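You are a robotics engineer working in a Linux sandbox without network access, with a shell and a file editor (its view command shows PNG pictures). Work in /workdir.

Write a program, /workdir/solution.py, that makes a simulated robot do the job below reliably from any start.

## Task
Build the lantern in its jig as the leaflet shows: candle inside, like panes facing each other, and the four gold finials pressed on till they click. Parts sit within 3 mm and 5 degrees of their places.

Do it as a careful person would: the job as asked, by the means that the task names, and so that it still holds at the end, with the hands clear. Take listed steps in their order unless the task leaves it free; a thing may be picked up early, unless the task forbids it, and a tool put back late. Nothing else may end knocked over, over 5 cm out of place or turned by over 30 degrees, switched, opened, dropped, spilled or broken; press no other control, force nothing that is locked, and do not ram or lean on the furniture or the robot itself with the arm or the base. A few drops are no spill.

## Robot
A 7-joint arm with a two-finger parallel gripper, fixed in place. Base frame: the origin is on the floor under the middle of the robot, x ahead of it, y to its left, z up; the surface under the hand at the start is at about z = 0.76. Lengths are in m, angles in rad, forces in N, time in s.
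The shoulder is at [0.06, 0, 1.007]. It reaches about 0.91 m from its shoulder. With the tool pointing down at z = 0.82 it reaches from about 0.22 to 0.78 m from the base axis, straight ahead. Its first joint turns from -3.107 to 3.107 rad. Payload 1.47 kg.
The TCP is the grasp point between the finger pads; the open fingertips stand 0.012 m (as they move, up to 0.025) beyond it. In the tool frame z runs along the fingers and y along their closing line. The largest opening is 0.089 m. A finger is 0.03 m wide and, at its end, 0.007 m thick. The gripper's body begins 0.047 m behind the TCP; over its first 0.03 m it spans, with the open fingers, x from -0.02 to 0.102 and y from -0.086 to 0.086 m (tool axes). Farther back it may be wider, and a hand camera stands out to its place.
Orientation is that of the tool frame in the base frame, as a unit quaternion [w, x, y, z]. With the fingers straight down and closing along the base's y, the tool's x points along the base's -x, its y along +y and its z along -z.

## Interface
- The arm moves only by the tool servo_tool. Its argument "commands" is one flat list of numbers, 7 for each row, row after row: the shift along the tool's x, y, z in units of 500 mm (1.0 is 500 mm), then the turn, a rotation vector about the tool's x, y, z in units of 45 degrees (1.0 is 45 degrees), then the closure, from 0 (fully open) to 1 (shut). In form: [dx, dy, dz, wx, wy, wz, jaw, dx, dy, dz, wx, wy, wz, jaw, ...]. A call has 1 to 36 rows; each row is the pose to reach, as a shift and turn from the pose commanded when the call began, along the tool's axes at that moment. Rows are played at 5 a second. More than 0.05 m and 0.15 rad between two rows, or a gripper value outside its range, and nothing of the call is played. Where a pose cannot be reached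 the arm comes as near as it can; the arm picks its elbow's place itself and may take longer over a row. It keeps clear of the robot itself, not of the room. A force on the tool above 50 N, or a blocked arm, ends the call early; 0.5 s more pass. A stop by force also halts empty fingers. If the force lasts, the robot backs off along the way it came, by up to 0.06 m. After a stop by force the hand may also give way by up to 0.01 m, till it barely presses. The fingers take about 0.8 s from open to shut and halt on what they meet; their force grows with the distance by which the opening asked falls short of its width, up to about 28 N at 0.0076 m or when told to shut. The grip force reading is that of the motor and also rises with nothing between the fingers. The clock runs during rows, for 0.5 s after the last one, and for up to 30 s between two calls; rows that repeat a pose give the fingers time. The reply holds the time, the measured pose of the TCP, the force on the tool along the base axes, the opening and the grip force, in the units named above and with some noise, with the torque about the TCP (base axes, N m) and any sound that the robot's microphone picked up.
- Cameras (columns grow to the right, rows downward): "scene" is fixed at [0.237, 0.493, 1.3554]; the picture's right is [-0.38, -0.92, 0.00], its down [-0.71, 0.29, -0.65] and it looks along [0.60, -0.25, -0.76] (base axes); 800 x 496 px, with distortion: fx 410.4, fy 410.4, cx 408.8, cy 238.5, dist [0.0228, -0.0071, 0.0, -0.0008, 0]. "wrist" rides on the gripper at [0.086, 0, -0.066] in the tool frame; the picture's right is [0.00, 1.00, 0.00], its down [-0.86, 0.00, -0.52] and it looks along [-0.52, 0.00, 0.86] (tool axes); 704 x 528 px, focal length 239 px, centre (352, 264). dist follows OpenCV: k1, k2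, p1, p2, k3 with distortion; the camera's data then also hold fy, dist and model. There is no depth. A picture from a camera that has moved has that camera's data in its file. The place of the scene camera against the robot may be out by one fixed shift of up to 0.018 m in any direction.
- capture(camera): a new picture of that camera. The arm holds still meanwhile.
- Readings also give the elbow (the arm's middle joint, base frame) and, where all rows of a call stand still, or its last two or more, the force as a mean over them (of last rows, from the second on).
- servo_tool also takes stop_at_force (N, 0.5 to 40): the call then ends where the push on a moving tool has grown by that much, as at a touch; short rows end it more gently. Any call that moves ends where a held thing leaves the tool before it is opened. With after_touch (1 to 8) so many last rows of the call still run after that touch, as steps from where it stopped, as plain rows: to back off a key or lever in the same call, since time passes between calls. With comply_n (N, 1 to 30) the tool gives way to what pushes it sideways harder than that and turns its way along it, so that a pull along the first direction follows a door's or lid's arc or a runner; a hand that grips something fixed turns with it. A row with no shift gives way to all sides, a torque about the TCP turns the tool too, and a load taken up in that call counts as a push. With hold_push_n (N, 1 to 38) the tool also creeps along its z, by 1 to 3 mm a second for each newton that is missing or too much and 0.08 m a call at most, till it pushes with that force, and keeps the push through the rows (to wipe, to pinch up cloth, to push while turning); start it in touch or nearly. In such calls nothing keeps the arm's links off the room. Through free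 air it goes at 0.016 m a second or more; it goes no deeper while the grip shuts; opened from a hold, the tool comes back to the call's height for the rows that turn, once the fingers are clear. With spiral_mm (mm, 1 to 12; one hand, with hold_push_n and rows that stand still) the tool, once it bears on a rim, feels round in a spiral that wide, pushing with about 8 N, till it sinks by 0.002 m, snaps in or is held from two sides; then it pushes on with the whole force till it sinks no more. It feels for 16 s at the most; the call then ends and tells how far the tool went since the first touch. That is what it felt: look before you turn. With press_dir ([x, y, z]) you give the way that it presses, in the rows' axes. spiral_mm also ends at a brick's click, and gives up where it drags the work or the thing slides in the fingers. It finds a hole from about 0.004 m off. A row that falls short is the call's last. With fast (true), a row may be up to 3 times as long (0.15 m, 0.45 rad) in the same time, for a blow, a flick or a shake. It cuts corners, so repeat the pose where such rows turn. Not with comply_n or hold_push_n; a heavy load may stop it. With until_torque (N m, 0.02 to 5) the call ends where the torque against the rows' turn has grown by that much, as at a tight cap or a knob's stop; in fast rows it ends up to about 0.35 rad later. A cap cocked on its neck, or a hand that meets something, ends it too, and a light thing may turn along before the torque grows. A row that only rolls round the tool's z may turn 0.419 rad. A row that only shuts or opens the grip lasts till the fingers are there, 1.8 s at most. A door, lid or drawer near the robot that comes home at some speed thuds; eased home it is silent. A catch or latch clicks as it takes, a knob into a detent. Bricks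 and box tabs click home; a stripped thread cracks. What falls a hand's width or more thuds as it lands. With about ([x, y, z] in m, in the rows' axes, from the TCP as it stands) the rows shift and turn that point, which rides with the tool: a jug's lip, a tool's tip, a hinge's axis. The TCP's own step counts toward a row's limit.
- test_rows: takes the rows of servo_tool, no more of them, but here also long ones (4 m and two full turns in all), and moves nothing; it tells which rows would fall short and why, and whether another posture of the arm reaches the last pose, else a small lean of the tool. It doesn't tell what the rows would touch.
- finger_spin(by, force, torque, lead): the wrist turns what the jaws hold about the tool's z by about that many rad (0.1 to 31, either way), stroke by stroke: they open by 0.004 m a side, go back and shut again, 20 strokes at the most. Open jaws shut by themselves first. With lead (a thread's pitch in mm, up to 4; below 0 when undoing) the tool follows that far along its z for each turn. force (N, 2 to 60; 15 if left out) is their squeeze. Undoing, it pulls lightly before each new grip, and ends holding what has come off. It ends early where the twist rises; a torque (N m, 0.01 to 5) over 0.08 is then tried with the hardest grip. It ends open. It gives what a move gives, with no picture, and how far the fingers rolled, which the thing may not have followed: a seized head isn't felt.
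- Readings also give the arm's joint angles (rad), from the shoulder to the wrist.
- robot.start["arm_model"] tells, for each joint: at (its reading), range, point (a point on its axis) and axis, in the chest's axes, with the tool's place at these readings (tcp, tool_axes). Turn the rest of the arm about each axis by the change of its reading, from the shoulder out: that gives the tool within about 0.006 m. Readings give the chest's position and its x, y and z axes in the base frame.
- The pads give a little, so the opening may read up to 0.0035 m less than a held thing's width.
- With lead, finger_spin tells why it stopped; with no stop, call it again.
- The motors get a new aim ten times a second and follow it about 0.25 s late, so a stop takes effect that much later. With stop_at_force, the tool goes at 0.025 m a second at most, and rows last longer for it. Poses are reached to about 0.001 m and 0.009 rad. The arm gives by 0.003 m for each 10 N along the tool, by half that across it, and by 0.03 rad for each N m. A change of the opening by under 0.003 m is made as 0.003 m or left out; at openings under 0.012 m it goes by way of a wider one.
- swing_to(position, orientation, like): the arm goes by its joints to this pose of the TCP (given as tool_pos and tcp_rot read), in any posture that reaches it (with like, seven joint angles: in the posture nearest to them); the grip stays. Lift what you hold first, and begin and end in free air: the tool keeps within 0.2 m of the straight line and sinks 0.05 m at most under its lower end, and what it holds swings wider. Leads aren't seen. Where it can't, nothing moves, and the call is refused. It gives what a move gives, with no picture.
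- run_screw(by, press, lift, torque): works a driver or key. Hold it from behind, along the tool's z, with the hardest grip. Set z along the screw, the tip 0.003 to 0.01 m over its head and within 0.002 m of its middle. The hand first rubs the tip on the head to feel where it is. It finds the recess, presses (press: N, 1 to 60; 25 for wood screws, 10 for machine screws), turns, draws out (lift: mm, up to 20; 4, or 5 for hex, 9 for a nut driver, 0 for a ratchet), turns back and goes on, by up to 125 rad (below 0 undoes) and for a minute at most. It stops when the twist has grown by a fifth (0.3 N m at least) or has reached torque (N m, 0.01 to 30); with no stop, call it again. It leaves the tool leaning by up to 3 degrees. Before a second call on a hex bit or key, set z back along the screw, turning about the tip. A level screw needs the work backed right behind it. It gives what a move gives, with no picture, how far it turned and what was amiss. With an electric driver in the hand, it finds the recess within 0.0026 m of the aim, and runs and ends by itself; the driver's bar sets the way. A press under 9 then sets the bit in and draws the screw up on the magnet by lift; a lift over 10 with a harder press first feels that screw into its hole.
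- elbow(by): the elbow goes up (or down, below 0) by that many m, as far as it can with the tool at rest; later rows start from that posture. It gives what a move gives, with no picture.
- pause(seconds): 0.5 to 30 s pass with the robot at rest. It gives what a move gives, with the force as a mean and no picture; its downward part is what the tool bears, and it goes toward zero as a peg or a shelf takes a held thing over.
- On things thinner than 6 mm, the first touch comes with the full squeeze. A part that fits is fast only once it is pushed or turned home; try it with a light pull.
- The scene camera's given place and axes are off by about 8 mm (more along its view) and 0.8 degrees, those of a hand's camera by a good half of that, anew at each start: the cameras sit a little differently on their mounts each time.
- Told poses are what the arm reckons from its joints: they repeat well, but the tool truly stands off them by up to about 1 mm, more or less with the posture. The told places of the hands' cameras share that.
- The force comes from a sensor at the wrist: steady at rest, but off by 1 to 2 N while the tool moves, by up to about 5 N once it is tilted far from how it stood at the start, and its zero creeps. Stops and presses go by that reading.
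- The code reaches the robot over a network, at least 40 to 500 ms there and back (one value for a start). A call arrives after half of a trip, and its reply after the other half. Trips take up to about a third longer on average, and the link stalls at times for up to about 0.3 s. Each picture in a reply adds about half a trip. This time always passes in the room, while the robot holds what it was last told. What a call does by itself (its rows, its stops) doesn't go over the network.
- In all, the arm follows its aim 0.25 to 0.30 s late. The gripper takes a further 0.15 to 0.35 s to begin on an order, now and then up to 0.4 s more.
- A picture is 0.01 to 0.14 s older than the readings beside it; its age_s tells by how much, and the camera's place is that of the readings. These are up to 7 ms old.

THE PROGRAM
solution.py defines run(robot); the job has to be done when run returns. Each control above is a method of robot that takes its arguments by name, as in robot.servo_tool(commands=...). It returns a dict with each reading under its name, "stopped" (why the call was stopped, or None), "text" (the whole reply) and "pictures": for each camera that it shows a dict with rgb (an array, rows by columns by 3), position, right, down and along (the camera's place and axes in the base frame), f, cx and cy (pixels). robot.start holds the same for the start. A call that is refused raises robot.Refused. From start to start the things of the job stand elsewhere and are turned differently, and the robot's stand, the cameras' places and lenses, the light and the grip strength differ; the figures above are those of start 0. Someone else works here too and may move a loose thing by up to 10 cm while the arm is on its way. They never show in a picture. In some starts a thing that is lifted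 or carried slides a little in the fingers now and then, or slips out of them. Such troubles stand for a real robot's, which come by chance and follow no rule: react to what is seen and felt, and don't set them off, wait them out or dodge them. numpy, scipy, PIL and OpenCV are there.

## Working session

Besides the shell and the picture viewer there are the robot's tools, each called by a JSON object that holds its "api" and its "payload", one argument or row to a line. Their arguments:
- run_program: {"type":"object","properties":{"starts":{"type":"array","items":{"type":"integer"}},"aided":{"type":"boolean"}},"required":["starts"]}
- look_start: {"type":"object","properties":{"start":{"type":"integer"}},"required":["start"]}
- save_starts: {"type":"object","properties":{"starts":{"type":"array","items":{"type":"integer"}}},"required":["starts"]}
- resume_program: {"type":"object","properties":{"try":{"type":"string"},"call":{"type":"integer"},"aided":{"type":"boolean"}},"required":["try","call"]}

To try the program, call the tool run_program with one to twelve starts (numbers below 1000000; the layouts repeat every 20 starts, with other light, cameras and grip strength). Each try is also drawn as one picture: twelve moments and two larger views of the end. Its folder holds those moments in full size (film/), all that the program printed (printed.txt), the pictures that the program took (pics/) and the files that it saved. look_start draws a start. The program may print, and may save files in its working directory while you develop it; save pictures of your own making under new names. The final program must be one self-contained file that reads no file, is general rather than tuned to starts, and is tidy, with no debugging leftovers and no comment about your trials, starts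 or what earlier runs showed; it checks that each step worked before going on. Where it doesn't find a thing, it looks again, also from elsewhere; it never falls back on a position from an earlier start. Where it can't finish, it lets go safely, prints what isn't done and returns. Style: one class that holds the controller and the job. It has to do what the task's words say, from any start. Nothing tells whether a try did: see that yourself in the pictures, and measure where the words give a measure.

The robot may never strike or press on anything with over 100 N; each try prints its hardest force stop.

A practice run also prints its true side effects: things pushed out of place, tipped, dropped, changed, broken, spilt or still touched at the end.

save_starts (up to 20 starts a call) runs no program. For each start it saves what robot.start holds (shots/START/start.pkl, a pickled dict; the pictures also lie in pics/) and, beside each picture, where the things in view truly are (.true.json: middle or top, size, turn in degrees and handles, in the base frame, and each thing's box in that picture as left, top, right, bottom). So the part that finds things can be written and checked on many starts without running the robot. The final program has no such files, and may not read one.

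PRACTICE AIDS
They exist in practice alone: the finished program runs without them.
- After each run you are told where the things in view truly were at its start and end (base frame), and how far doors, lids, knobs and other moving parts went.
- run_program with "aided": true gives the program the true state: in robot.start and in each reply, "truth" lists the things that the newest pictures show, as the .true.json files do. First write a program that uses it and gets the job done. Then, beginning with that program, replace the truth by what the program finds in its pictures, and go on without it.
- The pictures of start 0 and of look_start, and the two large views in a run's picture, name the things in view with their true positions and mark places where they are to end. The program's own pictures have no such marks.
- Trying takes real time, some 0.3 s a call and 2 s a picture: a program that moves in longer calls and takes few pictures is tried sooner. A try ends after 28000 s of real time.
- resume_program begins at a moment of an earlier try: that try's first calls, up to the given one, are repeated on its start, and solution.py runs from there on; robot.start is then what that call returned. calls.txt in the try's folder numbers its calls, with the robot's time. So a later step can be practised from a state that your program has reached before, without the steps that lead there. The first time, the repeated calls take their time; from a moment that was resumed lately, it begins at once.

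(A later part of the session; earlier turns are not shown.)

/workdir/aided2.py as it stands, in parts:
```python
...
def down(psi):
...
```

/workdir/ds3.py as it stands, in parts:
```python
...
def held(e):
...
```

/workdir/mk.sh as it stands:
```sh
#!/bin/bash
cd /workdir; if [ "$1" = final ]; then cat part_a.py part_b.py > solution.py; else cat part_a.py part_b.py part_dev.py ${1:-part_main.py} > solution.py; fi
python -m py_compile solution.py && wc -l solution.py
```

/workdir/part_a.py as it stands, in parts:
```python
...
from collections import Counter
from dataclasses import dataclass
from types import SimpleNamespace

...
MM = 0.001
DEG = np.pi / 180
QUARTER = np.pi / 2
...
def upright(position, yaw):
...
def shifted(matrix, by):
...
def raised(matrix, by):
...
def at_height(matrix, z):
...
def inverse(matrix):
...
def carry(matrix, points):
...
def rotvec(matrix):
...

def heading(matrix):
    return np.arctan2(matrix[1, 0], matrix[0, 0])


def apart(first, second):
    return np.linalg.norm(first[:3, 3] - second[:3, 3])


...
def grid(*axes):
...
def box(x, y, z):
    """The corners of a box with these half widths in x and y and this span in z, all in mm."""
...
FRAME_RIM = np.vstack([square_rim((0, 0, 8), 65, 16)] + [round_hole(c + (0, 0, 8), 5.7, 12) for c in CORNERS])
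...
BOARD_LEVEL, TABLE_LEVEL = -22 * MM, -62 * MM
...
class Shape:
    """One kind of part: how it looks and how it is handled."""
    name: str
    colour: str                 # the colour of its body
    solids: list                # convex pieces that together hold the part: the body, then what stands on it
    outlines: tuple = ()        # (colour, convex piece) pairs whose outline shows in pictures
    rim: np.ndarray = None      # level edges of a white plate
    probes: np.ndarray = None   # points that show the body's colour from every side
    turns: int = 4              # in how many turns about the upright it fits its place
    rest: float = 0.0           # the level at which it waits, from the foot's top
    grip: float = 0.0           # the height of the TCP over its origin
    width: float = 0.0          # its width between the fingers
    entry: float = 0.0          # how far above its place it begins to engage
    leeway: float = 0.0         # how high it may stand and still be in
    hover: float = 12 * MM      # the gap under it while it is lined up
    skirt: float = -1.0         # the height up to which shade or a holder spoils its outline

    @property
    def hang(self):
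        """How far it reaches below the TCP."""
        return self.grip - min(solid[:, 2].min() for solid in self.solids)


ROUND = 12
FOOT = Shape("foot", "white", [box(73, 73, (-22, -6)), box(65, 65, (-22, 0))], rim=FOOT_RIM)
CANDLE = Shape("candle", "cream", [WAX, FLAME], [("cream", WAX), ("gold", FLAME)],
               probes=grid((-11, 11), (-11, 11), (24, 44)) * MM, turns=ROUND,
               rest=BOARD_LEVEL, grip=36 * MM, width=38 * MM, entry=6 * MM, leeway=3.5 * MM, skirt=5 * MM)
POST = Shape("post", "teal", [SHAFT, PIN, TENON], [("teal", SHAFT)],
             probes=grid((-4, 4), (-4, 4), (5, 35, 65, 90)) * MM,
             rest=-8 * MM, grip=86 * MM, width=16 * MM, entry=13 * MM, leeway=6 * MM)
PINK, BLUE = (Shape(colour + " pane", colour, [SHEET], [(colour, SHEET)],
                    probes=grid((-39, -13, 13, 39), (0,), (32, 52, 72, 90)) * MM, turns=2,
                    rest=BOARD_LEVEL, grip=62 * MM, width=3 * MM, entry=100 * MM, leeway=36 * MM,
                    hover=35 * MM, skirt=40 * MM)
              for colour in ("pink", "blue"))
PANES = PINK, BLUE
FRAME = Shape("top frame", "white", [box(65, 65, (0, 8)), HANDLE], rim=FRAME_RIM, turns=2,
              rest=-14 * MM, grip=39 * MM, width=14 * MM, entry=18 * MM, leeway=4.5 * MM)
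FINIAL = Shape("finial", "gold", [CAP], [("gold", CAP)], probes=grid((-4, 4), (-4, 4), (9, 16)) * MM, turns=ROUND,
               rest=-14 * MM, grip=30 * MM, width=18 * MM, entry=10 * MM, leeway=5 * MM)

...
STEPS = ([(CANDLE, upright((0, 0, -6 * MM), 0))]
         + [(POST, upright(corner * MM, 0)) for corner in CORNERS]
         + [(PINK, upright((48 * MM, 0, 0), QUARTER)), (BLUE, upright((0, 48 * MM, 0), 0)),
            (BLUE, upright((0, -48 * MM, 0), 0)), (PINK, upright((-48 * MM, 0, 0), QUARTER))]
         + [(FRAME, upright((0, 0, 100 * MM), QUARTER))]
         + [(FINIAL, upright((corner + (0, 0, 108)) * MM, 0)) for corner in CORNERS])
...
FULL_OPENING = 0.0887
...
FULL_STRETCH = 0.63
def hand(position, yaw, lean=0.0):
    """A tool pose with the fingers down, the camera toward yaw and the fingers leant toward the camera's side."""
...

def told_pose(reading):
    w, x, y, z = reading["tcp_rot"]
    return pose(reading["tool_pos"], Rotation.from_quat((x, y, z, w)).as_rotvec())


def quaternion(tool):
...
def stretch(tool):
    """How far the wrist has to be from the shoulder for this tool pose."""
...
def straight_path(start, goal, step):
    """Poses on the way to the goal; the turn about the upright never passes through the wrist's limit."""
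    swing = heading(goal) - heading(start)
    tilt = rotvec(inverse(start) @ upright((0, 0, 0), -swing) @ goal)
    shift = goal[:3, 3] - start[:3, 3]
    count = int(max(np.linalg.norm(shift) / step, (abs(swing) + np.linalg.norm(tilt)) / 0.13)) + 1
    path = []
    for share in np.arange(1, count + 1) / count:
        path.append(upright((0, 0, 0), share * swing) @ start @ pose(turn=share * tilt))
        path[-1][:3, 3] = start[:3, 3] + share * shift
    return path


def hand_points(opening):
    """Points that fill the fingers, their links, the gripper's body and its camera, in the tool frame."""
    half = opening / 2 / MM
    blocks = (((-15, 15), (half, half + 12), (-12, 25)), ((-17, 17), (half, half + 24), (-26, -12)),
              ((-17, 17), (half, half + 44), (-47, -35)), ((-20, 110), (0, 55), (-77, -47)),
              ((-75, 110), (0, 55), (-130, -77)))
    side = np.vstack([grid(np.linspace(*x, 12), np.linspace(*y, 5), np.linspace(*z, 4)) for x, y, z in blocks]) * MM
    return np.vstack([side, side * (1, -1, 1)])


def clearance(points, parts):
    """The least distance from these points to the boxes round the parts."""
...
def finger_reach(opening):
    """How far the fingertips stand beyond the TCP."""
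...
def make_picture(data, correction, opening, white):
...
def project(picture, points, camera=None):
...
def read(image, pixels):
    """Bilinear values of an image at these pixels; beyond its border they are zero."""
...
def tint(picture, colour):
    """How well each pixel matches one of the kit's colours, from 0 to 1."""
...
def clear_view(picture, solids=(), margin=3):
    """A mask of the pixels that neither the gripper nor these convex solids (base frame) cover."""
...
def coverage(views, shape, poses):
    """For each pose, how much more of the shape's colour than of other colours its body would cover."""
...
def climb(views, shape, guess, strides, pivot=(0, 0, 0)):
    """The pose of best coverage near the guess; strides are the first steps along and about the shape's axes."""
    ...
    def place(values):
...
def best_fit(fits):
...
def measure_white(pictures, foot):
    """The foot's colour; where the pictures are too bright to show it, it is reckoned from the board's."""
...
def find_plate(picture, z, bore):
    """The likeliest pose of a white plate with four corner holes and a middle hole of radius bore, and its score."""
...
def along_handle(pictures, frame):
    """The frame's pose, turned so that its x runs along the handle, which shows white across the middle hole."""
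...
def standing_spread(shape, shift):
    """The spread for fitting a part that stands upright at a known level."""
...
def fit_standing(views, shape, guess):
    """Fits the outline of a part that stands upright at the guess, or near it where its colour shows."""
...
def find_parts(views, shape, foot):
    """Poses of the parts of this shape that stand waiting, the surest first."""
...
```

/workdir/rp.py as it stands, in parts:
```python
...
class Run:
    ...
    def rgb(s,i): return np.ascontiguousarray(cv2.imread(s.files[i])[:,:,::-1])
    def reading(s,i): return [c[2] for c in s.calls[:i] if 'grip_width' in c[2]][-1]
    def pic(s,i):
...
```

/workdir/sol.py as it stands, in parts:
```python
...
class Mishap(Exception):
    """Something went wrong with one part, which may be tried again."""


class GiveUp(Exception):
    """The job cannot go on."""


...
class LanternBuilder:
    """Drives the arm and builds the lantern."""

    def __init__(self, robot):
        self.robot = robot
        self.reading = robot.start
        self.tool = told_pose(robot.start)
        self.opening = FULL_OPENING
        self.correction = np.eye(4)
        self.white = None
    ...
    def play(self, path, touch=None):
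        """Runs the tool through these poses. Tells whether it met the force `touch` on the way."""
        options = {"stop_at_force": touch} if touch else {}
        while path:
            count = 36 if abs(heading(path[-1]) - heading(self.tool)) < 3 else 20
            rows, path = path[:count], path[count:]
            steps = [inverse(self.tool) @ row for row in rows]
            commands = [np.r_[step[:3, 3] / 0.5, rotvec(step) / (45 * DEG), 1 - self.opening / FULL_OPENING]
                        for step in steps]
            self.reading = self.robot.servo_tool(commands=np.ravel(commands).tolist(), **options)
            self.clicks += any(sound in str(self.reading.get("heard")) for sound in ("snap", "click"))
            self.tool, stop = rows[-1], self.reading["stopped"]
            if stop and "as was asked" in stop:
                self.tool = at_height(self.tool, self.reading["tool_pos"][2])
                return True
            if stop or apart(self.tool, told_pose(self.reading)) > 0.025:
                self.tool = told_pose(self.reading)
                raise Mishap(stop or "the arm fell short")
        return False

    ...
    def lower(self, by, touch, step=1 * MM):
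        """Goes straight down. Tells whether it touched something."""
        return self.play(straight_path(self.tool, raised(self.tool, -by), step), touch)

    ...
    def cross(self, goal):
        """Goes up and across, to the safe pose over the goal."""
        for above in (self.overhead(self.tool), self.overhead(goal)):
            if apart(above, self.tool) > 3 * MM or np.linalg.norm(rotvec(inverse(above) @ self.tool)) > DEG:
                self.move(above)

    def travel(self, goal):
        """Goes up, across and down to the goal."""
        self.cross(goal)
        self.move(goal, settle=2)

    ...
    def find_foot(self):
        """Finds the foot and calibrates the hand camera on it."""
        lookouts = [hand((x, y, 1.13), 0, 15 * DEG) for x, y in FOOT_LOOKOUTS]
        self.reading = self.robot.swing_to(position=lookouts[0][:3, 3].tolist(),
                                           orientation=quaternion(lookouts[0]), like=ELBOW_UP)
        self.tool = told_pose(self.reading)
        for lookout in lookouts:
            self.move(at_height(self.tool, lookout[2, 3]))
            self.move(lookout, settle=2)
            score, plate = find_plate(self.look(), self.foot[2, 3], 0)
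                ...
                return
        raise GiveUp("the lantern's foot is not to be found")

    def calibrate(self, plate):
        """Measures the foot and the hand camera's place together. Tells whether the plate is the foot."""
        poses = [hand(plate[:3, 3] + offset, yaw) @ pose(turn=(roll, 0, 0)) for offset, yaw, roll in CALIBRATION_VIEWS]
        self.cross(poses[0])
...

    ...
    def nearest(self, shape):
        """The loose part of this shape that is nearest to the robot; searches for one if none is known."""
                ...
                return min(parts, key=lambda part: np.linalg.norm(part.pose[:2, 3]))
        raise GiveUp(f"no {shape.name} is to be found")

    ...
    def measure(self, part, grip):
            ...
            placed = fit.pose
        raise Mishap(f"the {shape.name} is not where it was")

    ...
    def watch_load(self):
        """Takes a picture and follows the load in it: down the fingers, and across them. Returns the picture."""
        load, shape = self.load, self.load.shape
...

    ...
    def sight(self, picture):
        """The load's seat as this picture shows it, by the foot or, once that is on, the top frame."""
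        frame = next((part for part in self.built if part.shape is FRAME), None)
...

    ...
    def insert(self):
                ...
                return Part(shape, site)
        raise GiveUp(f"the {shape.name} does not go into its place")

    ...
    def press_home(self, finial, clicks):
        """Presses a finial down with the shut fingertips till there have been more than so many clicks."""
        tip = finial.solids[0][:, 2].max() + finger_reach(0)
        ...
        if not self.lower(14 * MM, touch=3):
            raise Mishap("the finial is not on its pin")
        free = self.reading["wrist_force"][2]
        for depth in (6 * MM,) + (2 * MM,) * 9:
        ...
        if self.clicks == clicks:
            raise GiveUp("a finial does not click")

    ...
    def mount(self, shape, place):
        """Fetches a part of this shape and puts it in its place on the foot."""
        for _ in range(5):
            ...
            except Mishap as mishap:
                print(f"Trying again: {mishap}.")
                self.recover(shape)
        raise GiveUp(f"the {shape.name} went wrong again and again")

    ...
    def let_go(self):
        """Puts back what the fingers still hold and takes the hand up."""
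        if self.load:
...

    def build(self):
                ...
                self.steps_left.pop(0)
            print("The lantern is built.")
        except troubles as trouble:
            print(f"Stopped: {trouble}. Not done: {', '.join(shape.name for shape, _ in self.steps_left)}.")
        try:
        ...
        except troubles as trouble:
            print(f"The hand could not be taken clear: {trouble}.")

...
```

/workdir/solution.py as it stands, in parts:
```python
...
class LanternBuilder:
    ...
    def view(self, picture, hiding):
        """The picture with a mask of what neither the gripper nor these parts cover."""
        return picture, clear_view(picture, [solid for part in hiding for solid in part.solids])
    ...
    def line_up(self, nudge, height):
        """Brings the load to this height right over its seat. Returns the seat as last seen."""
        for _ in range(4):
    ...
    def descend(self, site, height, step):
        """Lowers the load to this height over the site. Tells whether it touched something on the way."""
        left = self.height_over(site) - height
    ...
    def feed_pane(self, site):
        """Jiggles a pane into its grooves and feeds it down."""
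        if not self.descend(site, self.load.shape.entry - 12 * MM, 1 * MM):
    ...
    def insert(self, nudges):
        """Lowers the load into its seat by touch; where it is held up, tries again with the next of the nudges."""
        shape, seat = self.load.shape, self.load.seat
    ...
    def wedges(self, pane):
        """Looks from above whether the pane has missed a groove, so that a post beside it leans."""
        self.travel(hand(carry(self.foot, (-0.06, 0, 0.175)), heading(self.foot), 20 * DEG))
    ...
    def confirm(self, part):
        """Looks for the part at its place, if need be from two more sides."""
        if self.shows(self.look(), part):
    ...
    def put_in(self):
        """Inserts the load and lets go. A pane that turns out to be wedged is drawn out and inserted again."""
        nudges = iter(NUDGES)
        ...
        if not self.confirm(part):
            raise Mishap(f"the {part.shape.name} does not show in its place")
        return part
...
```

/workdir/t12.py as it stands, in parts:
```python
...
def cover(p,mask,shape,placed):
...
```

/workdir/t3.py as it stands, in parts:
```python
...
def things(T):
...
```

```bash
cd /workdir && cp part_a.py part_a_v4.py && cp part_b.py part_b_v4.py && python - <<'E'
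s=open('part_a.py').read()
def rep(a,b):
    global s
    assert s.count(a)==1,(s.count(a),a)
    s=s.replace(a,b)
rep('''def heading(matrix):
    return np.arctan2(matrix[1, 0], matrix[0, 0])
''','''def heading(matrix):
    return np.arctan2(matrix[1, 0], matrix[0, 0])


def tilt(matrix):
    return np.arccos(np.clip(matrix[2, 2], -1, 1))
''')
rep('''    width: float = 0.0          # its width between the fingers
''','''    hold: tuple = ()            # the heights between which it can be held when it has fallen
    width: float = 0.0          # its width between the fingers
''')
rep('''ROUND = 12
''','''ROUND = 12
BENCH = Shape("board and table", "", [box(125, 400, (-62, -22)), box(1000, 1000, (-200, -62))])
''')
rep('''turns=ROUND,
               rest=BOARD_LEVEL, grip=36 * MM, width=38 * MM, entry=6 * MM, leeway=3.5 * MM, skirt=5 * MM)''',
'''turns=ROUND, rest=BOARD_LEVEL, grip=36 * MM,
               hold=(15 * MM, 44 * MM), width=38 * MM, entry=6 * MM, leeway=3.5 * MM, skirt=5 * MM)''')
rep("rest=-8 * MM, grip=86 * MM, width=16 * MM,","rest=-8 * MM, grip=86 * MM, hold=(50 * MM, 98 * MM), width=16 * MM,")
rep('''rest=BOARD_LEVEL, grip=62 * MM, width=3 * MM, entry=100 * MM, leeway=36 * MM,
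                    hover=35 * MM, skirt=40 * MM)''','''rest=BOARD_LEVEL, grip=80 * MM, hold=(60 * MM, 95 * MM), width=3 * MM, entry=100 * MM,
                    leeway=80 * MM, hover=35 * MM, skirt=40 * MM)''')
rep('''rim=FRAME_RIM, turns=2,
              rest=-14 * MM, grip=39 * MM, width=14 * MM,''','''rim=FRAME_RIM, turns=2,
              rest=-14 * MM, grip=39 * MM, hold=(28 * MM, 43 * MM), width=14 * MM,''')
rep("rest=-14 * MM, grip=30 * MM, width=18 * MM,","rest=-14 * MM, grip=30 * MM, hold=(3 * MM, 16 * MM), width=18 * MM,")
rep('''def told_pose(reading):''','''def bearing(tool):
    """A tool pose's yaw, told by the fingers' closing line so that it holds at any lean."""
    return np.arctan2(tool[0, 1], -tool[1, 1])


def backed_off(tool, by):
    return tool @ pose((0, 0, -by))


def told_pose(reading):''')
rep('''    swing = heading(goal) - heading(start)
    tilt = rotvec(inverse(start) @ upright((0, 0, 0), -swing) @ goal)
    shift = goal[:3, 3] - start[:3, 3]
    count = int(max(np.linalg.norm(shift) / step, (abs(swing) + np.linalg.norm(tilt)) / 0.13)) + 1
    path = []
    for share in np.arange(1, count + 1) / count:
        path.append(upright((0, 0, 0), share * swing) @ start @ pose(turn=share * tilt))
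''','''    swing = bearing(goal) - bearing(start)
    lean = rotvec(inverse(start) @ upright((0, 0, 0), -swing) @ goal)
    shift = goal[:3, 3] - start[:3, 3]
    count = int(max(np.linalg.norm(shift) / step, (abs(swing) + np.linalg.norm(lean)) / 0.13)) + 1
    path = []
    for share in np.arange(1, count + 1) / count:
        path.append(upright((0, 0, 0), share * swing) @ start @ pose(turn=share * lean))
''')
rep('''def hand_points(opening):
    """Points that fill the fingers, their links, the gripper's body and its camera, in the tool frame."""
    half = opening / 2 / MM
    blocks = (((-15, 15), (half, half + 12), (-12, 25)), ((-17, 17), (half, half + 24), (-26, -12)),
''','''@lru_cache
def hand_points(opening):
    """Points that fill the fingers, their links, the gripper's body and its camera, in the tool frame."""
    half, tip = opening / 2 / MM, finger_reach(opening) / MM
    blocks = (((-15, 15), (half, half + 12), (-12, tip)), ((-17, 17), (half, half + 24), (-26, -12)),
''')
rep('''from dataclasses import dataclass
''','''from dataclasses import dataclass, replace
from functools import lru_cache
''')
s+='''

def colour_spots(views, shape, foot):
    """The places, on, over and round the board, at which the views agree best on this shape's colour."""
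    places = carry(foot, grid(np.arange(-170, 280, 6), np.arange(-540, 541, 6), np.arange(-56, 130, 8)) * MM)
    shown = seen = 0
    for picture, mask in views:
        match, pixels = tint(picture, shape.colour) * mask, project(picture, places)
        shown += read(cv2.GaussianBlur(match, (0, 0), 2) - cv2.blur(match, (121, 121)), pixels)
        seen += read(mask, pixels)
    scores, spots = shown / (seen + 1), []
    while len(spots) < 3 and scores.max() > 0.3:
        near = np.linalg.norm(places - places[scores.argmax()], axis=1) < 0.08
        spots.append(places[near & (scores > 0.85 * scores.max())].mean(0))
        scores[near] = 0
    return spots


def breed_pose(views, shape, spot):
    """A rough pose of a body near this spot, any way up: random poses are kept and varied by the colour they meet."""
    random, count = np.random.default_rng(0), 2000
    middle = shape.solids[0].mean(0)
    corners = shape.solids[0] - middle
    probes = np.vstack([scale * corners[::len(corners) // 24 + 1] for scale in (0.6, 0.9)])
    evidence = [cv2.GaussianBlur((tint(picture, shape.colour) - 0.4) * mask, (0, 0), 2) for picture, mask in views]
    turns, places = Rotation.random(count, random_state=0), spot + random.normal(0, 0.015, (count, 3))
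    for noise in 0.85 ** np.arange(20):
        points = places[:, None] + probes @ turns.as_matrix().transpose(0, 2, 1)
        scores = sum(read(image, project(view[0], points)).mean(1) for view, image in zip(views, evidence))
        kept = np.resize(np.argsort(-scores)[:count // 10], count)
        turns = Rotation.from_rotvec(random.normal(0, 0.25 * noise, (count, 3))) * turns[kept]
        places = places[kept] + random.normal(0, 0.008 * noise, (count, 3))
    return pose(places[0], turns[0].as_rotvec()) @ pose(-middle)


def fit_fallen(views, shape, spot):
    """Fits a part that lies any way up near this spot, trying each turn in which its body looks much the same."""
    rough, middle = breed_pose(views, shape, spot), shape.solids[0].mean(0)
    size = np.ptp(shape.solids[0], axis=0)
    fits = []
    for turn in Rotation.create_group("O"):
        if np.all(np.abs(np.abs(turn.apply(size)) - size) < 0.25 * size):
            guess = rough @ pose(middle, turn.as_rotvec()) @ pose(-middle)
            if all(guess[:3, 2] @ fit.pose[:3, 2] < 0.7 for fit in fits):
                guess = climb(views, shape, guess, (3 * MM,) * 3 + (6 * DEG,) * 3, middle)
                fits.append(fit_shape(views, shape, guess, (3 * MM,) * 3 + (6 * DEG,) * 3, guess @ pose(middle)))
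    return best_fit(fits)
'''
open('part_a.py','w').write(s)
E
cat > part_b.py <<'E'


# ---------------------------------------------------------------------------------------------- the job

PLAY = 20 * MM        # how much wider than a part the fingers open
LOOK = 65 * MM        # how far from its grip a part is looked at
PAD = 12 * MM         # the middle of the finger pads, beyond the TCP
EDGEWAYS = 86 * MM    # a pane's width between the fingers when it is held by its edges
SLIDES = np.arange(-10, 50) * MM
JIGGLE = np.array((1, 2, 1, 0, -1, -2, -1, 0)) * MM
NUDGES = np.array([(0, 0), (0, 1.2), (0, -1.2), (1.5, 0), (-1.5, 0), (0, 0), (0, 2.4), (0, -2.4),
                   (3, 0), (-3, 0), (4.5, 0), (-4.5, 0)]) * MM
ELBOW_UP = [0.0, -0.2, 0.0, 1.9, 0.0, 1.4, 0.0]
FOOT_LOOKOUTS = ((0.46, 0.0), (0.46, 0.25), (0.46, -0.25), (0.34, 0.0), (0.58, 0.0))
SURVEY_VIEWS = ((-0.16, 0.36), (-0.08, 0.24), (-0.12, 0.12), (-0.12, -0.12), (-0.08, -0.24), (-0.16, -0.36))
CALIBRATION_VIEWS = (   # place from the foot, yaw and roll
    ((0, 0, 0.13), 0, 0), ((-0.04, 0.06, 0.15), 0, 0.35), ((-0.04, -0.06, 0.15), 0, -0.35),
    ((0.02, 0.02, 0.13), -QUARTER, 0), ((0.03, 0.04, 0.13), -2.4, 0),
    ((-0.02, -0.02, 0.13), QUARTER, 0), ((0.03, -0.04, 0.13), 2.4, 0))


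class Mishap(Exception):
    """Something went wrong with one part, which may be tried again."""


class GiveUp(Exception):
    """The job cannot go on."""


@dataclass(eq=False)
class Part:
    shape: Shape
    pose: np.ndarray

    @property
    def solids(self):
        return [carry(self.pose, solid) for solid in self.shape.solids]

    @property
    def fallen(self):
        return tilt(self.pose) > 1 * DEG


@dataclass(eq=False)
class Load:
    """A part as it is held, or is to be held, in the fingers."""
    shape: Shape
    gripped: np.ndarray     # its pose in the tool frame when it is taken
    width: float            # its width between the fingers
    source: np.ndarray      # where it is taken from
    seat: np.ndarray        # where it goes
    slide: float = 0.0      # how far it has slid down since

    @property
    def pose(self):
        return self.gripped @ pose((0, 0, -self.slide))

    def tool_at(self, placed):
        """The tool pose that brings it to this pose."""
        return placed @ inverse(self.pose)


def standing_grips(shape):
    """Ways to hold a part that stands, each as its cost, the tool's pose on the part and the width held."""
    return [(2 * lean, backed_off(hand((0, 0, shape.grip - PAD), 0, lean), PAD), shape.width)
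            for lean in np.arange(0, 31, 10) * DEG]


def fallen_grips(shape):
    """Ways to hold a part that has fallen: at any lean and depth at which the pads cover some of its middle line."""
    line = grid((0,), (0,), np.arange(*shape.hold, MM))
    choices = grid(np.arange(-90, 91, 15) * DEG, np.linspace(*shape.hold, 5), np.arange(-7, 14, 4) * MM)
    grips = []
    for yaw, width in [(0, shape.width)] + [(QUARTER, EDGEWAYS)] * (shape in PANES):
        for lean, height, depth in choices:
            tips = hand((0, 0, height), yaw, lean) @ pose((0, 0, depth))
            across, _, along = carry(inverse(tips), line).T
            covered = np.sum((np.abs(across) < 14 * MM) & (along < -0.5 * MM) & (along > -33 * MM))
            if covered > 5:
                grips.append((10 / covered + 0.3 * abs(lean), backed_off(tips, finger_reach(width)), width))
    return grips


def opening_for(width):
    return min(width + PLAY, FULL_OPENING)


class LanternBuilder:
    """Drives the arm and builds the lantern."""

    def __init__(self, robot):
        self.robot = robot
        self.reading = robot.start
        self.tool = told_pose(robot.start)
        self.opening = FULL_OPENING
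        self.correction = np.eye(4)
        self.white = None
        self.foot = upright((0.5, 0, 0.76 - TABLE_LEVEL), 0)
        self.loose = []
        self.built = []
        self.load = None
        self.clicks = 0
        self.steps_left = list(STEPS)

    # ------------------------------------------------------------------------------------------ moving

    def commands(self, rows):
        steps = [inverse(self.tool) @ row for row in rows]
        closure = 1 - self.opening / FULL_OPENING
        return np.ravel([np.r_[step[:3, 3] / 0.5, rotvec(step) / (45 * DEG), closure] for step in steps]).tolist()

    def play(self, path, touch=None):
        """Runs the tool through these poses. Tells whether it met the force `touch` on the way."""
        options = {"stop_at_force": touch} if touch else {}
        while path:
            count = 36 if abs(bearing(path[-1]) - bearing(self.tool)) < 2 else 20
            rows, path = path[:count], path[count:]
            self.reading = self.robot.servo_tool(commands=self.commands(rows), **options)
            self.clicks += any(sound in str(self.reading.get("heard")) for sound in ("snap", "click"))
            self.tool, reached, stop = rows[-1], told_pose(self.reading), self.reading["stopped"]
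            if stop and "as was asked" in stop:
                self.tool = at_height(min(rows, key=lambda row: apart(row, reached)), reached[2, 3])
                return True
            if stop or apart(self.tool, reached) > 0.025:
                self.tool = reached
                raise Mishap(stop or "the arm fell short")
        return False

    def move(self, goal, step=0.04, settle=0):
        self.play(straight_path(self.tool, goal, step) + [goal] * settle)

    def lower(self, by, touch, step=1 * MM):
        """Goes straight down. Tells whether it touched something."""
        return self.play(straight_path(self.tool, raised(self.tool, -by), step), touch)

    def set_opening(self, opening):
        self.opening = min(opening, FULL_OPENING)
        self.play([self.tool] * 5)

    def safe_level(self, hanging):
        """The height of the TCP at which what hangs this far below it passes over everything."""
        tops = [solid[:, 2].max() for part in self.loose + self.built for solid in part.solids]
        return max(tops + [self.foot[2, 3] + 0.118]) + max(hanging, 0.04) + 0.015

    def overhead(self, tool, goal):
        """The pose over this one from which it is safe to go to the goal; a load gets room to slide, within reach."""
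        points, rooms = hand_points(self.opening), (0,)
        if self.load:
            points = np.vstack([points] + Part(self.load.shape, self.load.pose).solids)
            rooms = 0.03, 0.015, 0
        level = self.safe_level(max(np.max(points @ -end[2, :3]) for end in (tool, goal)))
        poses = [at_height(tool, max(tool[2, 3], level + room)) for room in rooms]
        return next((above for above in poses if stretch(above) < FULL_STRETCH), poses[-1])

    def cross(self, goal):
        """Goes up and across, to the safe pose over the goal."""
        for above in (self.overhead(self.tool, goal), self.overhead(goal, self.tool)):
            if apart(above, self.tool) > 3 * MM or np.linalg.norm(rotvec(inverse(above) @ self.tool)) > DEG:
                self.move(above)

    def travel(self, goal):
        """Goes up, across and down to the goal."""
        self.cross(goal)
        self.move(goal, settle=2)

    # ------------------------------------------------------------------------------------------ looking

    def look(self):
        data = self.robot.capture(camera="wrist")["pictures"]["wrist"]
        picture = make_picture(data, self.correction, self.reading["grip_width"], self.white)
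        self.tool = picture.tool
        return picture

    def find_foot(self):
        """Finds the foot and calibrates the hand camera on it."""
        lookouts = [hand((x, y, 1.13), 0, 15 * DEG) for x, y in FOOT_LOOKOUTS]
        self.reading = self.robot.swing_to(position=lookouts[0][:3, 3].tolist(),
                                           orientation=quaternion(lookouts[0]), like=ELBOW_UP)
        self.tool = told_pose(self.reading)
        for lookout in lookouts:
            self.move(at_height(self.tool, lookout[2, 3]))
            self.move(lookout, settle=2)
            score, plate = find_plate(self.look(), self.foot[2, 3], 0)
            if score > 0.7 and self.calibrate(plate):
                return
        raise GiveUp("the lantern's foot is not to be found")

    def calibrate(self, plate):
        """Measures the foot and the hand camera's place together. Tells whether the plate is the foot."""
        poses = [hand(plate[:3, 3] + offset, yaw) @ pose(turn=(roll, 0, 0)) for offset, yaw, roll in CALIBRATION_VIEWS]
        self.cross(poses[0])
        pictures = []
        for goal in poses:
            self.move(goal, settle=2)
            pictures.append(self.look())
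        correction, foot, share = fit_camera(pictures, plate)
        if share < 0.7:
            return False
        self.correction, self.foot, self.white = correction, foot, measure_white(pictures, foot)
        return True

    def view(self, picture, hiding):
        """The picture with a mask of what neither the gripper nor these parts cover."""
        return picture, clear_view(picture, [solid for part in hiding for solid in part.solids])

    def view_of_lost(self, picture, shape):
        """The picture with a mask of where a lost part may show: beside the known ones, or before unlike ones."""
        known = self.loose + self.built + [Part(FOOT, self.foot)] * (shape is FRAME)
        before = self.view(picture, [part for part in known if part.shape.colour == shape.colour])[1]
        before *= cv2.dilate(tint(picture, shape.colour), np.ones((5, 5))) > 0.7
        return picture, np.maximum(self.view(picture, known)[1], before)

    def survey(self, shift):
        """Pictures from all along the board."""
        pictures = []
        for forward, sideways in SURVEY_VIEWS:
            self.travel(hand(carry(self.foot, (forward + shift, sideways, 0.24)), heading(self.foot), 20 * DEG))
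            pictures.append(self.look())
        return pictures

    def list_parts(self):
        """Finds the parts that stand waiting on the board."""
        views = [self.view(picture, []) for picture in self.survey(0)]
        for shape, needed in Counter(shape for shape, _ in self.steps_left).items():
            self.loose += [Part(shape, placed) for placed in find_parts(views, shape, self.foot)[:needed]]

    def search(self, shape):
        """Searches for a lost part of this shape, whether it stands or lies, and lists it."""
        self.opening = FULL_OPENING
        for shift in (0, 0.08):
            views = [self.view_of_lost(picture, shape) for picture in self.survey(shift)]
            standing = [carry(placed, shape.middle) for placed in find_parts(views, shape, self.foot)]
            for spot in standing[:2] + colour_spots(views, shape, self.foot):
                if self.examine(shape, spot):
                    return

    def examine(self, shape, spot):
        """Looks at a spot from three sides. Tells whether a part of this shape is there, and lists it."""
        views = []
        for yaw in (-1.6, 0, 1.6):
            vantage = hand(spot + (0, 0, 0.06 + np.ptp(shape.solids[0]) / 2), yaw)
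            while clearance(carry(vantage, hand_points(self.opening)), self.loose + self.built) < 0.015:
                vantage = raised(vantage, 0.01)
            self.travel(vantage)
            views.append(self.view_of_lost(self.look(), shape))
        fit = fit_fallen(views, shape, spot)
        if fit.share < 0.55:
            return False
        self.loose.append(Part(shape, settle_pose(views, shape, fit.pose)))
        return True

    # ------------------------------------------------------------------------------------------ planning

    def awkwardness(self, tool, part, opening):
        """A cost for a tool pose at a part: the wrist's twist, the arm's stretch and the nearness of other things."""
        yaw, local = bearing(tool), hand_points(opening)
        if abs(yaw) > 2.5 or abs(yaw - np.arctan2(tool[1, 3], tool[0, 3])) > 2.7 or tool[2, 2] > 0.05:
            return np.inf
        points, bench = carry(tool, local), Part(BENCH, self.foot)
        fingers = local[:, 2] > -0.03
        if not (clearance(points[fingers], [bench]) and clearance(points[~fingers] - (0, 0, 0.025), [bench])):
            return np.inf
        gap = clearance(points, self.loose + self.built + [Part(FOOT, self.foot)])
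        if min(gap, clearance(points[~fingers], [part])) < 1 * MM:
            return np.inf
        reach = max(stretch(tool), stretch(at_height(tool, self.safe_level(part.shape.hang))))
        undercut = points[:, 2].min() < part.solids[0][:, 2].min()
        return (0.1 * abs(yaw) + 1 + tool[2, 2] + undercut + 200 * max(reach - FULL_STRETCH, 0)
                + 3 * np.exp(-gap / 0.005))

    def in_reach(self, load):
        """Whether the arm can go from here to the load's source and on to its seat."""
        ends = load.tool_at(load.source), load.tool_at(raised(load.seat, load.shape.entry))
        above = [at_height(end, max(end[2, 3], self.safe_level(load.shape.hang))) for end in ends]
        stops = self.tool, above[0], ends[0], above[0], above[1], ends[1]
        rows = [row for leg in zip(stops, stops[1:]) for row in straight_path(*leg, 1)[::-6][::-1]]
        return "short" not in self.robot.test_rows(commands=self.commands(rows))["text"]

    def plan(self, part, seat):
        """Chooses how to hold a part, and how to count its own and its seat's turn. None if there is no way."""
        shape = part.shape
        turns = [upright((0, 0, 0), 2 * np.pi * k / shape.turns) for k in range(shape.turns)]
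        sources, seats = ([placed @ turn for turn in turns] for placed in (part.pose, seat))
        if part.fallen and shape in PANES:
            sources += [source @ pose(2 * shape.middle, (np.pi, 0, 0)) for source in sources]
        plans = []
        for cost, grip, width in (fallen_grips if part.fallen else standing_grips)(shape):
            ends, let_go = [], 0.75 * shape.leeway if width == EDGEWAYS else 0
            for options, height in ((sources, 0), (seats, let_go)):
                if cost < np.inf:
                    placings = [Part(shape, raised(placed, height)) for placed in options]
                    costs = [self.awkwardness(held.pose @ grip, held, opening_for(width)) for held in placings]
                    cost += min(costs)
                    ends.append(options[np.argmin(costs)])
            if cost < np.inf:
                plans.append((cost, Load(shape, inverse(grip), width, *ends)))
        plans.sort(key=lambda plan: plan[0])
        return next((load for _, load in plans[:40] if not part.fallen or self.in_reach(load)), None)

    # ------------------------------------------------------------------------------------------ picking

    def pick(self, shape, seat):
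        """Takes a loose part of this shape for the seat: a fallen one if it can, or else the nearest."""
        parts = [part for part in self.loose if part.shape is shape]
        if len(parts) < sum(other is shape for other, _ in self.steps_left):
            self.search(shape)
            parts = [part for part in self.loose if part.shape is shape]
        for part in sorted(parts, key=lambda part: (not part.fallen, np.linalg.norm(part.pose[:2, 3]))):
            self.loose.remove(part)
            load = self.plan(part, seat)
            if load:
                self.opening = opening_for(load.width)
                load.source = self.measure_fallen(load) if part.fallen else self.measure(load)
                return self.take(load, load.source)
            self.loose.append(part)
        raise GiveUp(f"the {shape.name} cannot be taken as it lies" if parts else f"no {shape.name} is to be found")

    def measure(self, load):
        """The pose of a standing part from close by."""
        shape, placed, vantage = load.shape, load.source, inverse(load.gripped)
        if shape in PANES:      # seen face-on
            outward = np.sign(placed[:2, 1] @ placed[:2, 3])
            vantage = hand((0, -outward * 15 * MM, 90 * MM), outward * QUARTER, 10 * DEG)
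        for _ in range(3):
            self.travel(raised(placed @ vantage, LOOK))
            fit = fit_standing([self.view(self.look(), [])], shape, placed)
            if fit.share < 0.42:
                break
            if apart(fit.pose, placed) < 5 * MM:
                return fit.pose
            placed = fit.pose
        raise Mishap(f"the {shape.name} is not where it was")

    def measure_fallen(self, load):
        """The pose of a fallen part, put right across the fingers by a look from close by."""
        tool = load.tool_at(load.source)
        self.travel(backed_off(tool, LOOK))
        view = self.view_of_lost(self.look(), load.shape)
        fit = fit_shape([view], load.shape, load.source, (0, 2 * MM, 0, 0, 0, 0), tool, (4, 2))
        if fit.share < 0.25:
            raise Mishap(f"the {load.shape.name} is not where it was")
        return fit.pose

    def take(self, load, placed):
        """Closes the fingers round the part at this pose, from close by, and lifts it out of its holder."""
        goal = load.tool_at(placed)
        self.move(backed_off(goal, LOOK), settle=1)
        if self.play(straight_path(self.tool, goal, 4 * MM), touch=6) and apart(self.tool, goal) > 2.5 * MM:
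            raise Mishap(f"the fingers met something on their way round the {load.shape.name}")
        self.set_opening(0)
        off_centre = (inverse(self.look().tool) @ placed - load.pose)[:3, 3]
        self.load = replace(load, gripped=shifted(load.pose, off_centre * (1, 0, 1)), slide=0.0)
        self.check_grip()
        self.move(raised(self.tool, 0.03), step=7 * MM)
        self.check_grip()

    def grips(self):
        """Whether the fingers stand as far apart as the load is wide."""
        return max(self.load.width - 3.6 * MM, 1 * MM) < self.reading["grip_width"] < self.load.width + 3 * MM

    def check_grip(self):
        if not self.grips():
            raise Mishap(f"the {self.load.shape.name} is not in the fingers")

    def carried(self):
        return Part(self.load.shape, self.tool @ self.load.pose)

    def watch_load(self):
        """Takes a picture and follows the load in it: down the fingers, and across them. Returns the picture."""
        load, shape = self.load, self.load.shape
        self.check_grip()
        picture = self.look()
        slid = [self.tool @ load.gripped @ pose((0, 0, -slide)) for slide in SLIDES]
        pivot = shifted(slid[0], carry(self.tool, (0, 0, PAD)) - slid[0][:3, 3])
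        views = [self.view(picture, [])]
        if shape is FRAME or load.width == EDGEWAYS:    # its face shows, which tells its whole pose
            spread = (1 * MM, 1 * MM, 3 * MM, 0.5 * DEG, 0.5 * DEG, 0.5 * DEG)
            fit = best_fit(fit_shape(views, shape, guess, spread, pivot) for guess in slid[10::10])
        else:
            if shape not in PANES:                      # a pane is seen edge-on, so its slide is left to touch
                load.slide = SLIDES[coverage([(picture, clear_view(picture, margin=0))], shape, slid).argmax()]
            spread = (0, 0.5 * MM, 0, 0.5 * DEG, 0, 1 * DEG if shape in PANES else 0)
            fit = fit_shape(views, shape, self.carried().pose, spread, pivot, (3, 2))
        if fit.share > 0.25:
            load.gripped = inverse(self.tool) @ fit.pose @ pose((0, 0, load.slide))
        return picture

    # ------------------------------------------------------------------------------------------ placing

    def sight(self, picture):
        """The load's seat as this picture shows it, by the foot or, once that is on, the top frame."""
        frame = next((part for part in self.built if part.shape is FRAME), None)
        if frame:
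            mark = frame
            hiding = frame.solids[1:] + [part.solids[0] for part in self.built if part.shape is FINIAL]
        else:
            mark = Part(FOOT, self.foot)
            hiding = [solid for part in self.loose + self.built for solid in part.solids]
        views = [(picture, clear_view(picture, hiding + self.carried().solids))]
        fit = fit_shape(views, mark.shape, mark.pose, standing_spread(FOOT, 1 * MM), reaches=(4, 2))
        return fit.pose @ inverse(mark.pose) @ self.load.seat if fit.share > 0.5 else self.load.seat

    def line_up(self, nudge, height):
        """Brings the load to this height right over its seat. Returns the seat as last seen."""
        for _ in range(4):
            site = self.sight(self.watch_load())
            wanted = site @ pose((*nudge, height))
            error = inverse(wanted) @ self.carried().pose
            self.move(self.load.tool_at(wanted), step=0.01, settle=1)
            if np.linalg.norm(error[:2, 3]) < 1 * MM and np.linalg.norm(rotvec(error)) < 1 * DEG:
                break
        return site

    def height_over(self, site):
        return self.carried().pose[2, 3] - site[2, 3]

    def descend(self, site, height, step):
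        """Lowers the load to this height over the site. Tells whether it touched something on the way."""
        left = self.height_over(site) - height
        return left > 1 * MM and self.lower(left, touch=5, step=step)

    def feed_pane(self, site):
        """Jiggles a pane into its grooves and feeds it down."""
        if not self.descend(site, self.load.shape.entry - 12 * MM, 1 * MM):
            self.play([shifted(self.tool, aside * site[:3, 1]) for aside in JIGGLE])
            self.descend(site, -10 * MM, 3 * MM)

    def insert(self, nudges):
        """Lowers the load into its seat by touch; where it is held up, tries again with the next of the nudges."""
        shape, seat = self.load.shape, self.load.seat
        hover = shape.entry + shape.hover
        self.cross(self.load.tool_at(raised(seat, hover)))
        self.move(self.tool, settle=1)
        self.watch_load()
        self.descend(seat, hover, 4 * MM)
        for nudge in nudges:
            self.move(raised(self.tool, hover - self.height_over(seat)), step=0.01, settle=1)
            site = self.line_up(nudge, hover)
            if shape in PANES:
                self.feed_pane(site)
            else:
                self.descend(site, -10 * MM, 1 * MM)
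            if self.height_over(site) > shape.leeway:
                self.watch_load()
            if self.height_over(site) <= shape.leeway:
                return Part(shape, site)
        raise GiveUp(f"the {shape.name} does not go into its place")

    def release(self):
        self.load = None
        self.set_opening(self.reading["grip_width"] + 0.75 * PLAY)
        self.move(raised(self.tool, LOOK), settle=2)

    def wedges(self, pane):
        """Looks from above whether the pane has missed a groove, so that a post beside it leans."""
        self.travel(hand(carry(self.foot, (-0.06, 0, 0.175)), heading(self.foot), 20 * DEG))
        view = self.view(self.look(), [part for part in self.built if part.shape in PANES] + [pane])
        posts = [part.pose for part in self.built if part.shape is POST and apart(part.pose, pane.pose) < 0.06]
        return any(tilt(climb([view], POST, post, (0, 0, 0, 2 * DEG, 2 * DEG, 0))) > 2.4 * DEG for post in posts)

    def shows(self, part):
        """Whether a picture from here shows the part at its place."""
        shape = part.shape
        view = self.view(self.look(), [other for other in self.built if other.shape is POST and shape in PANES])
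        fit = fit_shape([view], shape, part.pose, standing_spread(shape, 2 * MM), reaches=(5, 2))
        error = inverse(part.pose) @ fit.pose
        return (fit.share > (0.6 if shape is FRAME else 0.3)
                and np.linalg.norm(error[:3, 3]) < 3.5 * MM and abs(heading(error)) < 4 * DEG)

    def confirm(self, part):
        """Looks for the part at its place, if need be from two more sides."""
        if self.shows(part):
            return True
        for sideways in (0.07, -0.07):
            self.travel(hand(part.pose[:3, 3] + (-0.03, sideways, part.shape.grip + LOOK), 0))
            if self.shows(part):
                return True
        return False

    def put_in(self):
        """Inserts the load and lets go. A pane that turns out to be wedged is drawn out and inserted again."""
        nudges = iter(NUDGES)
        while True:
            source, part = self.load.source, self.insert(nudges)
            self.release()
            if part.shape not in PANES or not self.wedges(part):
                break
            load = self.plan(part, part.pose)
            self.opening = opening_for(load.width)
            self.travel(raised(load.tool_at(load.source), LOOK))
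            self.take(replace(load, source=source), load.source)
            self.move(raised(self.tool, part.shape.entry), step=0.01)
        if not self.confirm(part):
            raise Mishap(f"the {part.shape.name} does not show in its place")
        return part

    def press_home(self, finial, clicks):
        """Presses a finial down with the shut fingertips till there have been more than so many clicks."""
        tip = finial.solids[0][:, 2].max() + finger_reach(0)
        above = at_height(hand(finial.pose[:3, 3], bearing(self.tool)), tip + 8 * MM)
        self.set_opening(0)
        self.move(at_height(above, self.tool[2, 3]))
        self.move(above)
        if not self.lower(14 * MM, touch=3):
            raise Mishap("the finial is not on its pin")
        free = self.reading["wrist_force"][2]
        for depth in (6 * MM,) + (2 * MM,) * 9:
            if self.clicks > clicks or self.reading["wrist_force"][2] - free > 32:
                break
            self.move(raised(self.tool, -depth), step=1 * MM)
        self.move(above, step=5 * MM)
        if self.clicks == clicks:
            raise GiveUp("a finial does not click")

    # ------------------------------------------------------------------------------------------ the steps

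    def mount(self, shape, place):
        """Fetches a part of this shape and puts it in its place on the foot."""
        part, clicks = Part(shape, self.foot @ place), self.clicks
        for attempt in range(6):
            try:
                if not self.load and not (attempt and self.confirm(part)):  # a lost part may have fallen into place
                    self.pick(shape, part.pose)
                if self.load:
                    part = self.put_in()
                if shape is FINIAL:
                    self.press_home(part, clicks)
                self.built.append(part)
                return
            except Mishap as mishap:
                print(f"Trying again: {mishap}.")
                self.recover()
        raise GiveUp(f"the {shape.name} went wrong again and again")

    def recover(self):
        """Takes the hand up after a mishap; fingers that do not hold their load as they should let go first."""
        if self.load and not self.grips():
            self.set_opening(max(self.reading["grip_width"], self.load.width) + 0.75 * PLAY)
            self.load = None
        self.cross(self.tool)

    def let_go(self):
        """Puts back what the fingers still hold and takes the hand up."""
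        if self.load:
            self.cross(self.load.tool_at(self.load.source))
            self.descend(self.load.source, -0.03, 2 * MM)
            self.release()
        self.move(raised(self.overhead(self.tool, self.tool), 0.03))

    def build(self):
        troubles = GiveUp, Mishap, self.robot.Refused
        try:
            self.find_foot()
            self.list_parts()
            while self.steps_left:
                self.mount(*self.steps_left[0])
                self.steps_left.pop(0)
            print("The lantern is built.")
        except troubles as trouble:
            print(f"Stopped: {trouble}. Not done: {', '.join(shape.name for shape, _ in self.steps_left)}.")
        try:
            self.let_go()
        except troubles as trouble:
            print(f"The hand could not be taken clear: {trouble}.")


def run(robot):
    LanternBuilder(robot).build()
E
python - <<'E'
s=open('/workdir/part_a.py').read()
def rep(a,b):
    global s
    assert s.count(a)==1,(s.count(a),a)
    s=s.replace(a,b)
rep('''    @property
    def hang(self):''','''    @property
    def middle(self):
        """The middle of its body."""
        return (self.solids[0].min(0) + self.solids[0].max(0)) / 2

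    @property
    def hang(self):''')
rep('''    middle = shape.solids[0].mean(0)
    corners = shape.solids[0] - middle
''','''    corners = shape.solids[0] - shape.middle
''')
rep("turns[0].as_rotvec()) @ pose(-middle)","turns[0].as_rotvec()) @ pose(-shape.middle)")
rep("breed_pose(views, shape, spot), shape.solids[0].mean(0)","breed_pose(views, shape, spot), shape.middle")
s+='''

def settle_pose(views, shape, placed):
    """A fitted pose as it is best handled: upright if it nearly is, and with a round part's y level."""
    if shape is FRAME:
        placed = along_handle([picture for picture, _ in views], placed)
    if shape in PANES and tilt(placed) > QUARTER:
        placed = placed @ pose(2 * shape.middle, (np.pi, 0, 0))
    if tilt(placed) < (20 if shape.turns == ROUND else 2) * DEG:
        return upright(carry(placed, shape.middle) - shape.middle, heading(placed))
    if shape.turns == ROUND:
        return placed @ upright((0, 0, 0), np.arctan2(placed[2, 1], placed[2, 0]))
    return placed
'''
open('/workdir/part_a.py','w').write(s)
E
cat > part_dev.py <<'E'


# ================================================================= DEV ONLY
import pickle as _pk, time as _time, traceback as _tb
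_LOG = open('log.txt', 'w')
def _log(*a):
    print(*a, file=_LOG); _LOG.flush()
np.set_printoptions(precision=1, suppress=True, linewidth=200)
class _Rec:
    def __init__(s, robot):
        s.r = robot; s.start = robot.start; s.Refused = robot.Refused; s.calls = []; s.truth = robot.start.get('truth'); s.t = 0; s.pic = 0; s.states = []
    def __getattr__(s, name):
        def call(**kw):
            o = getattr(s.r, name)(**kw)
            if name == 'capture':
                s.truth = o.get('truth'); s.pic = len(s.calls) + 1
            light = dict(o); light['pictures'] = {c: {k: v for k, v in d.items() if k != 'rgb'} for c, d in (o.get('pictures') or {}).items()}
            s.calls.append((name, kw, light)); s.t = o.get('t', s.t)
            if o.get('heard') or (o.get('stopped') and 'as was asked' not in o['stopped']):
                _log('   !!!', len(s.calls), o.get('heard'), o.get('stopped'), o.get('tool_pos'), o.get('wrist_force'))
            return o
        return call
_OFF = {'candle': .032, 'post': .0525, 'pink pane': .048, 'blue pane': .048, 'top frame': .022, 'finial': .0105}
def _err(b, shape, P):
    T = [t for t in (b.robot.truth or []) if all(w in t['name'] for w in shape.name.split())]
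    if not T: return ''
    c = carry(P, (0, 0, _OFF[shape.name])); t = min(T, key=lambda t: np.linalg.norm(t['centre'] - c))
    return f"ERR {(c - t['centre']) * 1e3} true yaw {t['yaw']} tilt {t['tilt']}"
def _ps(P): return f"{P[:3, 3] * 1e3} {rotvec(P) / DEG}"
_fit = fit_shape
def fit_shape(views, shape, guess, spread, *a, **k):
    r = _fit(views, shape, guess, spread, *a, **k)
    if len(views) == 1 and k.get('reaches', a[1] if len(a) > 1 else None): _log(f'      fit {shape.name} d {_ps(inverse(guess) @ r.pose)} n {r.matched} s {r.share:.2f}')
    return r
_ff = fit_fallen
def fit_fallen(*a):
    r = _ff(*a); _log(f'      fallen n {r.matched} s {r.share:.2f} tilt {tilt(r.pose) / DEG:.0f}'); return r
_fc = fit_camera
def fit_camera(p, f):
    r = _fc(p, f); _log('   cam', _ps(r[0]), 'foot', _ps(r[1]), 'from', _ps(f), r[2]); return r
def _state(b):
    P = lambda L: [(p.shape.name, p.pose) for p in L]
    return dict(correction=b.correction, foot=b.foot, white=b.white, loose=P(b.loose), built=P(b.built), left=len(b.steps_left), opening=b.opening)
def _wrap(name, after, keep=False):
    f = getattr(LanternBuilder, name)
    def g(b, *a, **k):
        if keep: b.robot.states.append((name, len(b.robot.calls), _state(b), [getattr(x, 'name', None) or (x if isinstance(x, np.ndarray) else (x.shape.name, x.pose)) for x in a]))
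        t = _time.process_time(); r = f(b, *a, **k); t = _time.process_time() - t
        try: _log(f'[{len(b.robot.calls)} t{b.robot.t:.0f} p{b.robot.pic}] {name}', after(b, r, *a), f'cpu {t:.0f}' if t > 3 else '')
        except Exception: _log(_tb.format_exc())
        return r
    setattr(LanternBuilder, name, g)
def _pl(b, L, part, seat):
    if not L: return f'==== {part.shape.name} NO PLAN'
    a, z = L.tool_at(L.source), L.tool_at(L.seat)
    return f'==== {part.shape.name} lean {np.arcsin(np.clip(z[2, 0], -1, 1)) / DEG:.0f} pick {bearing(a) / DEG:.0f} place {bearing(z) / DEG:.0f}' + (f' FALLEN pick tilt {180 - tilt(a) / DEG:.0f} w {L.width * 1e3:.0f} tcp {inverse(L.gripped)[:3, 3] * 1e3}' if part.fallen else '')
_wrap('list_parts', lambda b, r, *a: ''.join(f'\n     {p.shape.name} {_ps(inverse(b.foot) @ p.pose)} {_err(b, p.shape, p.pose)}' for p in b.loose))
_wrap('plan', _pl, True)
_wrap('search', lambda b, r, *a: '', True)
_wrap('examine', lambda b, r, sh, spot: f'{r} spot {carry(inverse(b.foot), spot) * 1e3} ' + (f'tilt {tilt(b.loose[-1].pose) / DEG:.0f} {_err(b, sh, b.loose[-1].pose)}' if r else _err(b, sh, pose(spot - sh.middle))), True)
_wrap('measure', lambda b, r, L: f"{_err(b, L.shape, r)} joints {b.reading['joint angles']}")
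_wrap('measure_fallen', lambda b, r, L: f"{_err(b, L.shape, r)} joints {b.reading['joint angles']}")
_wrap('take', lambda b, r, *a: f"w {b.reading['grip_width']}")
_wrap('watch_load', lambda b, r: f"slide {b.load.slide * 1e3:.0f} {_ps(b.load.pose @ pose(turn=(np.pi, 0, 0)))} {_err(b, b.load.shape, b.carried().pose)}")
_wrap('descend', lambda b, r, site, h, st: f"h {b.height_over(site) * 1e3:.1f} F {b.reading['wrist_force']} T {b.reading['torque']}" + (' STUCK' if r and b.height_over(site) > .0035 else ''))
_wrap('wedges', lambda b, r, *a: f'{r} true tilts ' + str([t['tilt'] for t in (b.robot.truth or []) if 'post' in t['name']]))
_wrap('recover', lambda b, r, *a: '')
_wrap('shows', lambda b, r, part: f"{r} {_err(b, part.shape, part.pose)}")
_wrap('press_home', lambda b, r, *a: '')
_wrap('let_go', lambda b, r, *a: '')
_print = print
def print(*a, **k):
    _print(*a, **k)
    if 'file' not in k: _log('>>>', *a)
def run(robot):
    rec = _Rec(robot); t = _time.time()
    try: _main(LanternBuilder(rec))
    finally:
        _pk.dump(rec.calls, open('calls.pkl', 'wb')); _pk.dump(rec.states, open('states.pkl', 'wb')); print('calls', len(rec.calls), 't', rec.t, 'real', round(_time.time() - t))
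E
cat > part_drop.py <<'E'
import os as _os
_R = np.random.default_rng(int.from_bytes(_os.urandom(4), 'little'))
_DROP = {'n': 0, 'which': set()}
_cross = LanternBuilder.cross
def _dcross(b, goal):
    step = 14 - len(b.steps_left)
    if b.load and step in _DROP['which'] and apart(goal, b.tool) > .02:
        _DROP['which'].discard(step)
        a, z = b.overhead(b.tool, goal), b.overhead(goal, b.tool)
        path = straight_path(b.tool, a, .04) + straight_path(a, z, .04)
        k = int(_R.integers(2, len(path) + 1)); b.play(path[:k]); keep = b.opening
        b.opening = b.load.width + .008; b.play([b.tool] * 8); b.opening = 0; b.play([b.tool] * 4)
        _log(f'DROP step {step} {b.load.shape.name} at {carry(inverse(b.foot), b.tool[:3, 3]) * 1e3}')
        b.check_grip()
    _cross(b, goal)
LanternBuilder.cross = _dcross
_mount = LanternBuilder.mount
def _dmount(b, shape, place):
    dropped = (14 - len(b.steps_left)) in _DROP['which']
    try:
        _mount(b, shape, place)
        if dropped: _log('RESULT ok', shape.name)
    except GiveUp as e:
        _log('RESULT fail', shape.name, e)
        if b.load: b.let_go()
        if shape is FRAME or (shape is POST and len(b.steps_left) == 10): raise
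        b.steps_left = b.steps_left
LanternBuilder.mount = _dmount
def _main(b):
    _DROP['which'] = set(WHICH); b.steps_left = list(STEPS)
    pop = b.steps_left
    try:
        b.find_foot(); b.list_parts()
        while b.steps_left and _DROP['which']:
            b.mount(*b.steps_left[0]); b.steps_left.pop(0)
    except (GiveUp, Mishap) as e: print('stop', e)
E
(echo "WHICH=(0,1,3,5,7,9,10,12)"; cat part_drop.py) > part_res.py; ./mk.sh part_res.py
```

```text
1334 solution.py
```

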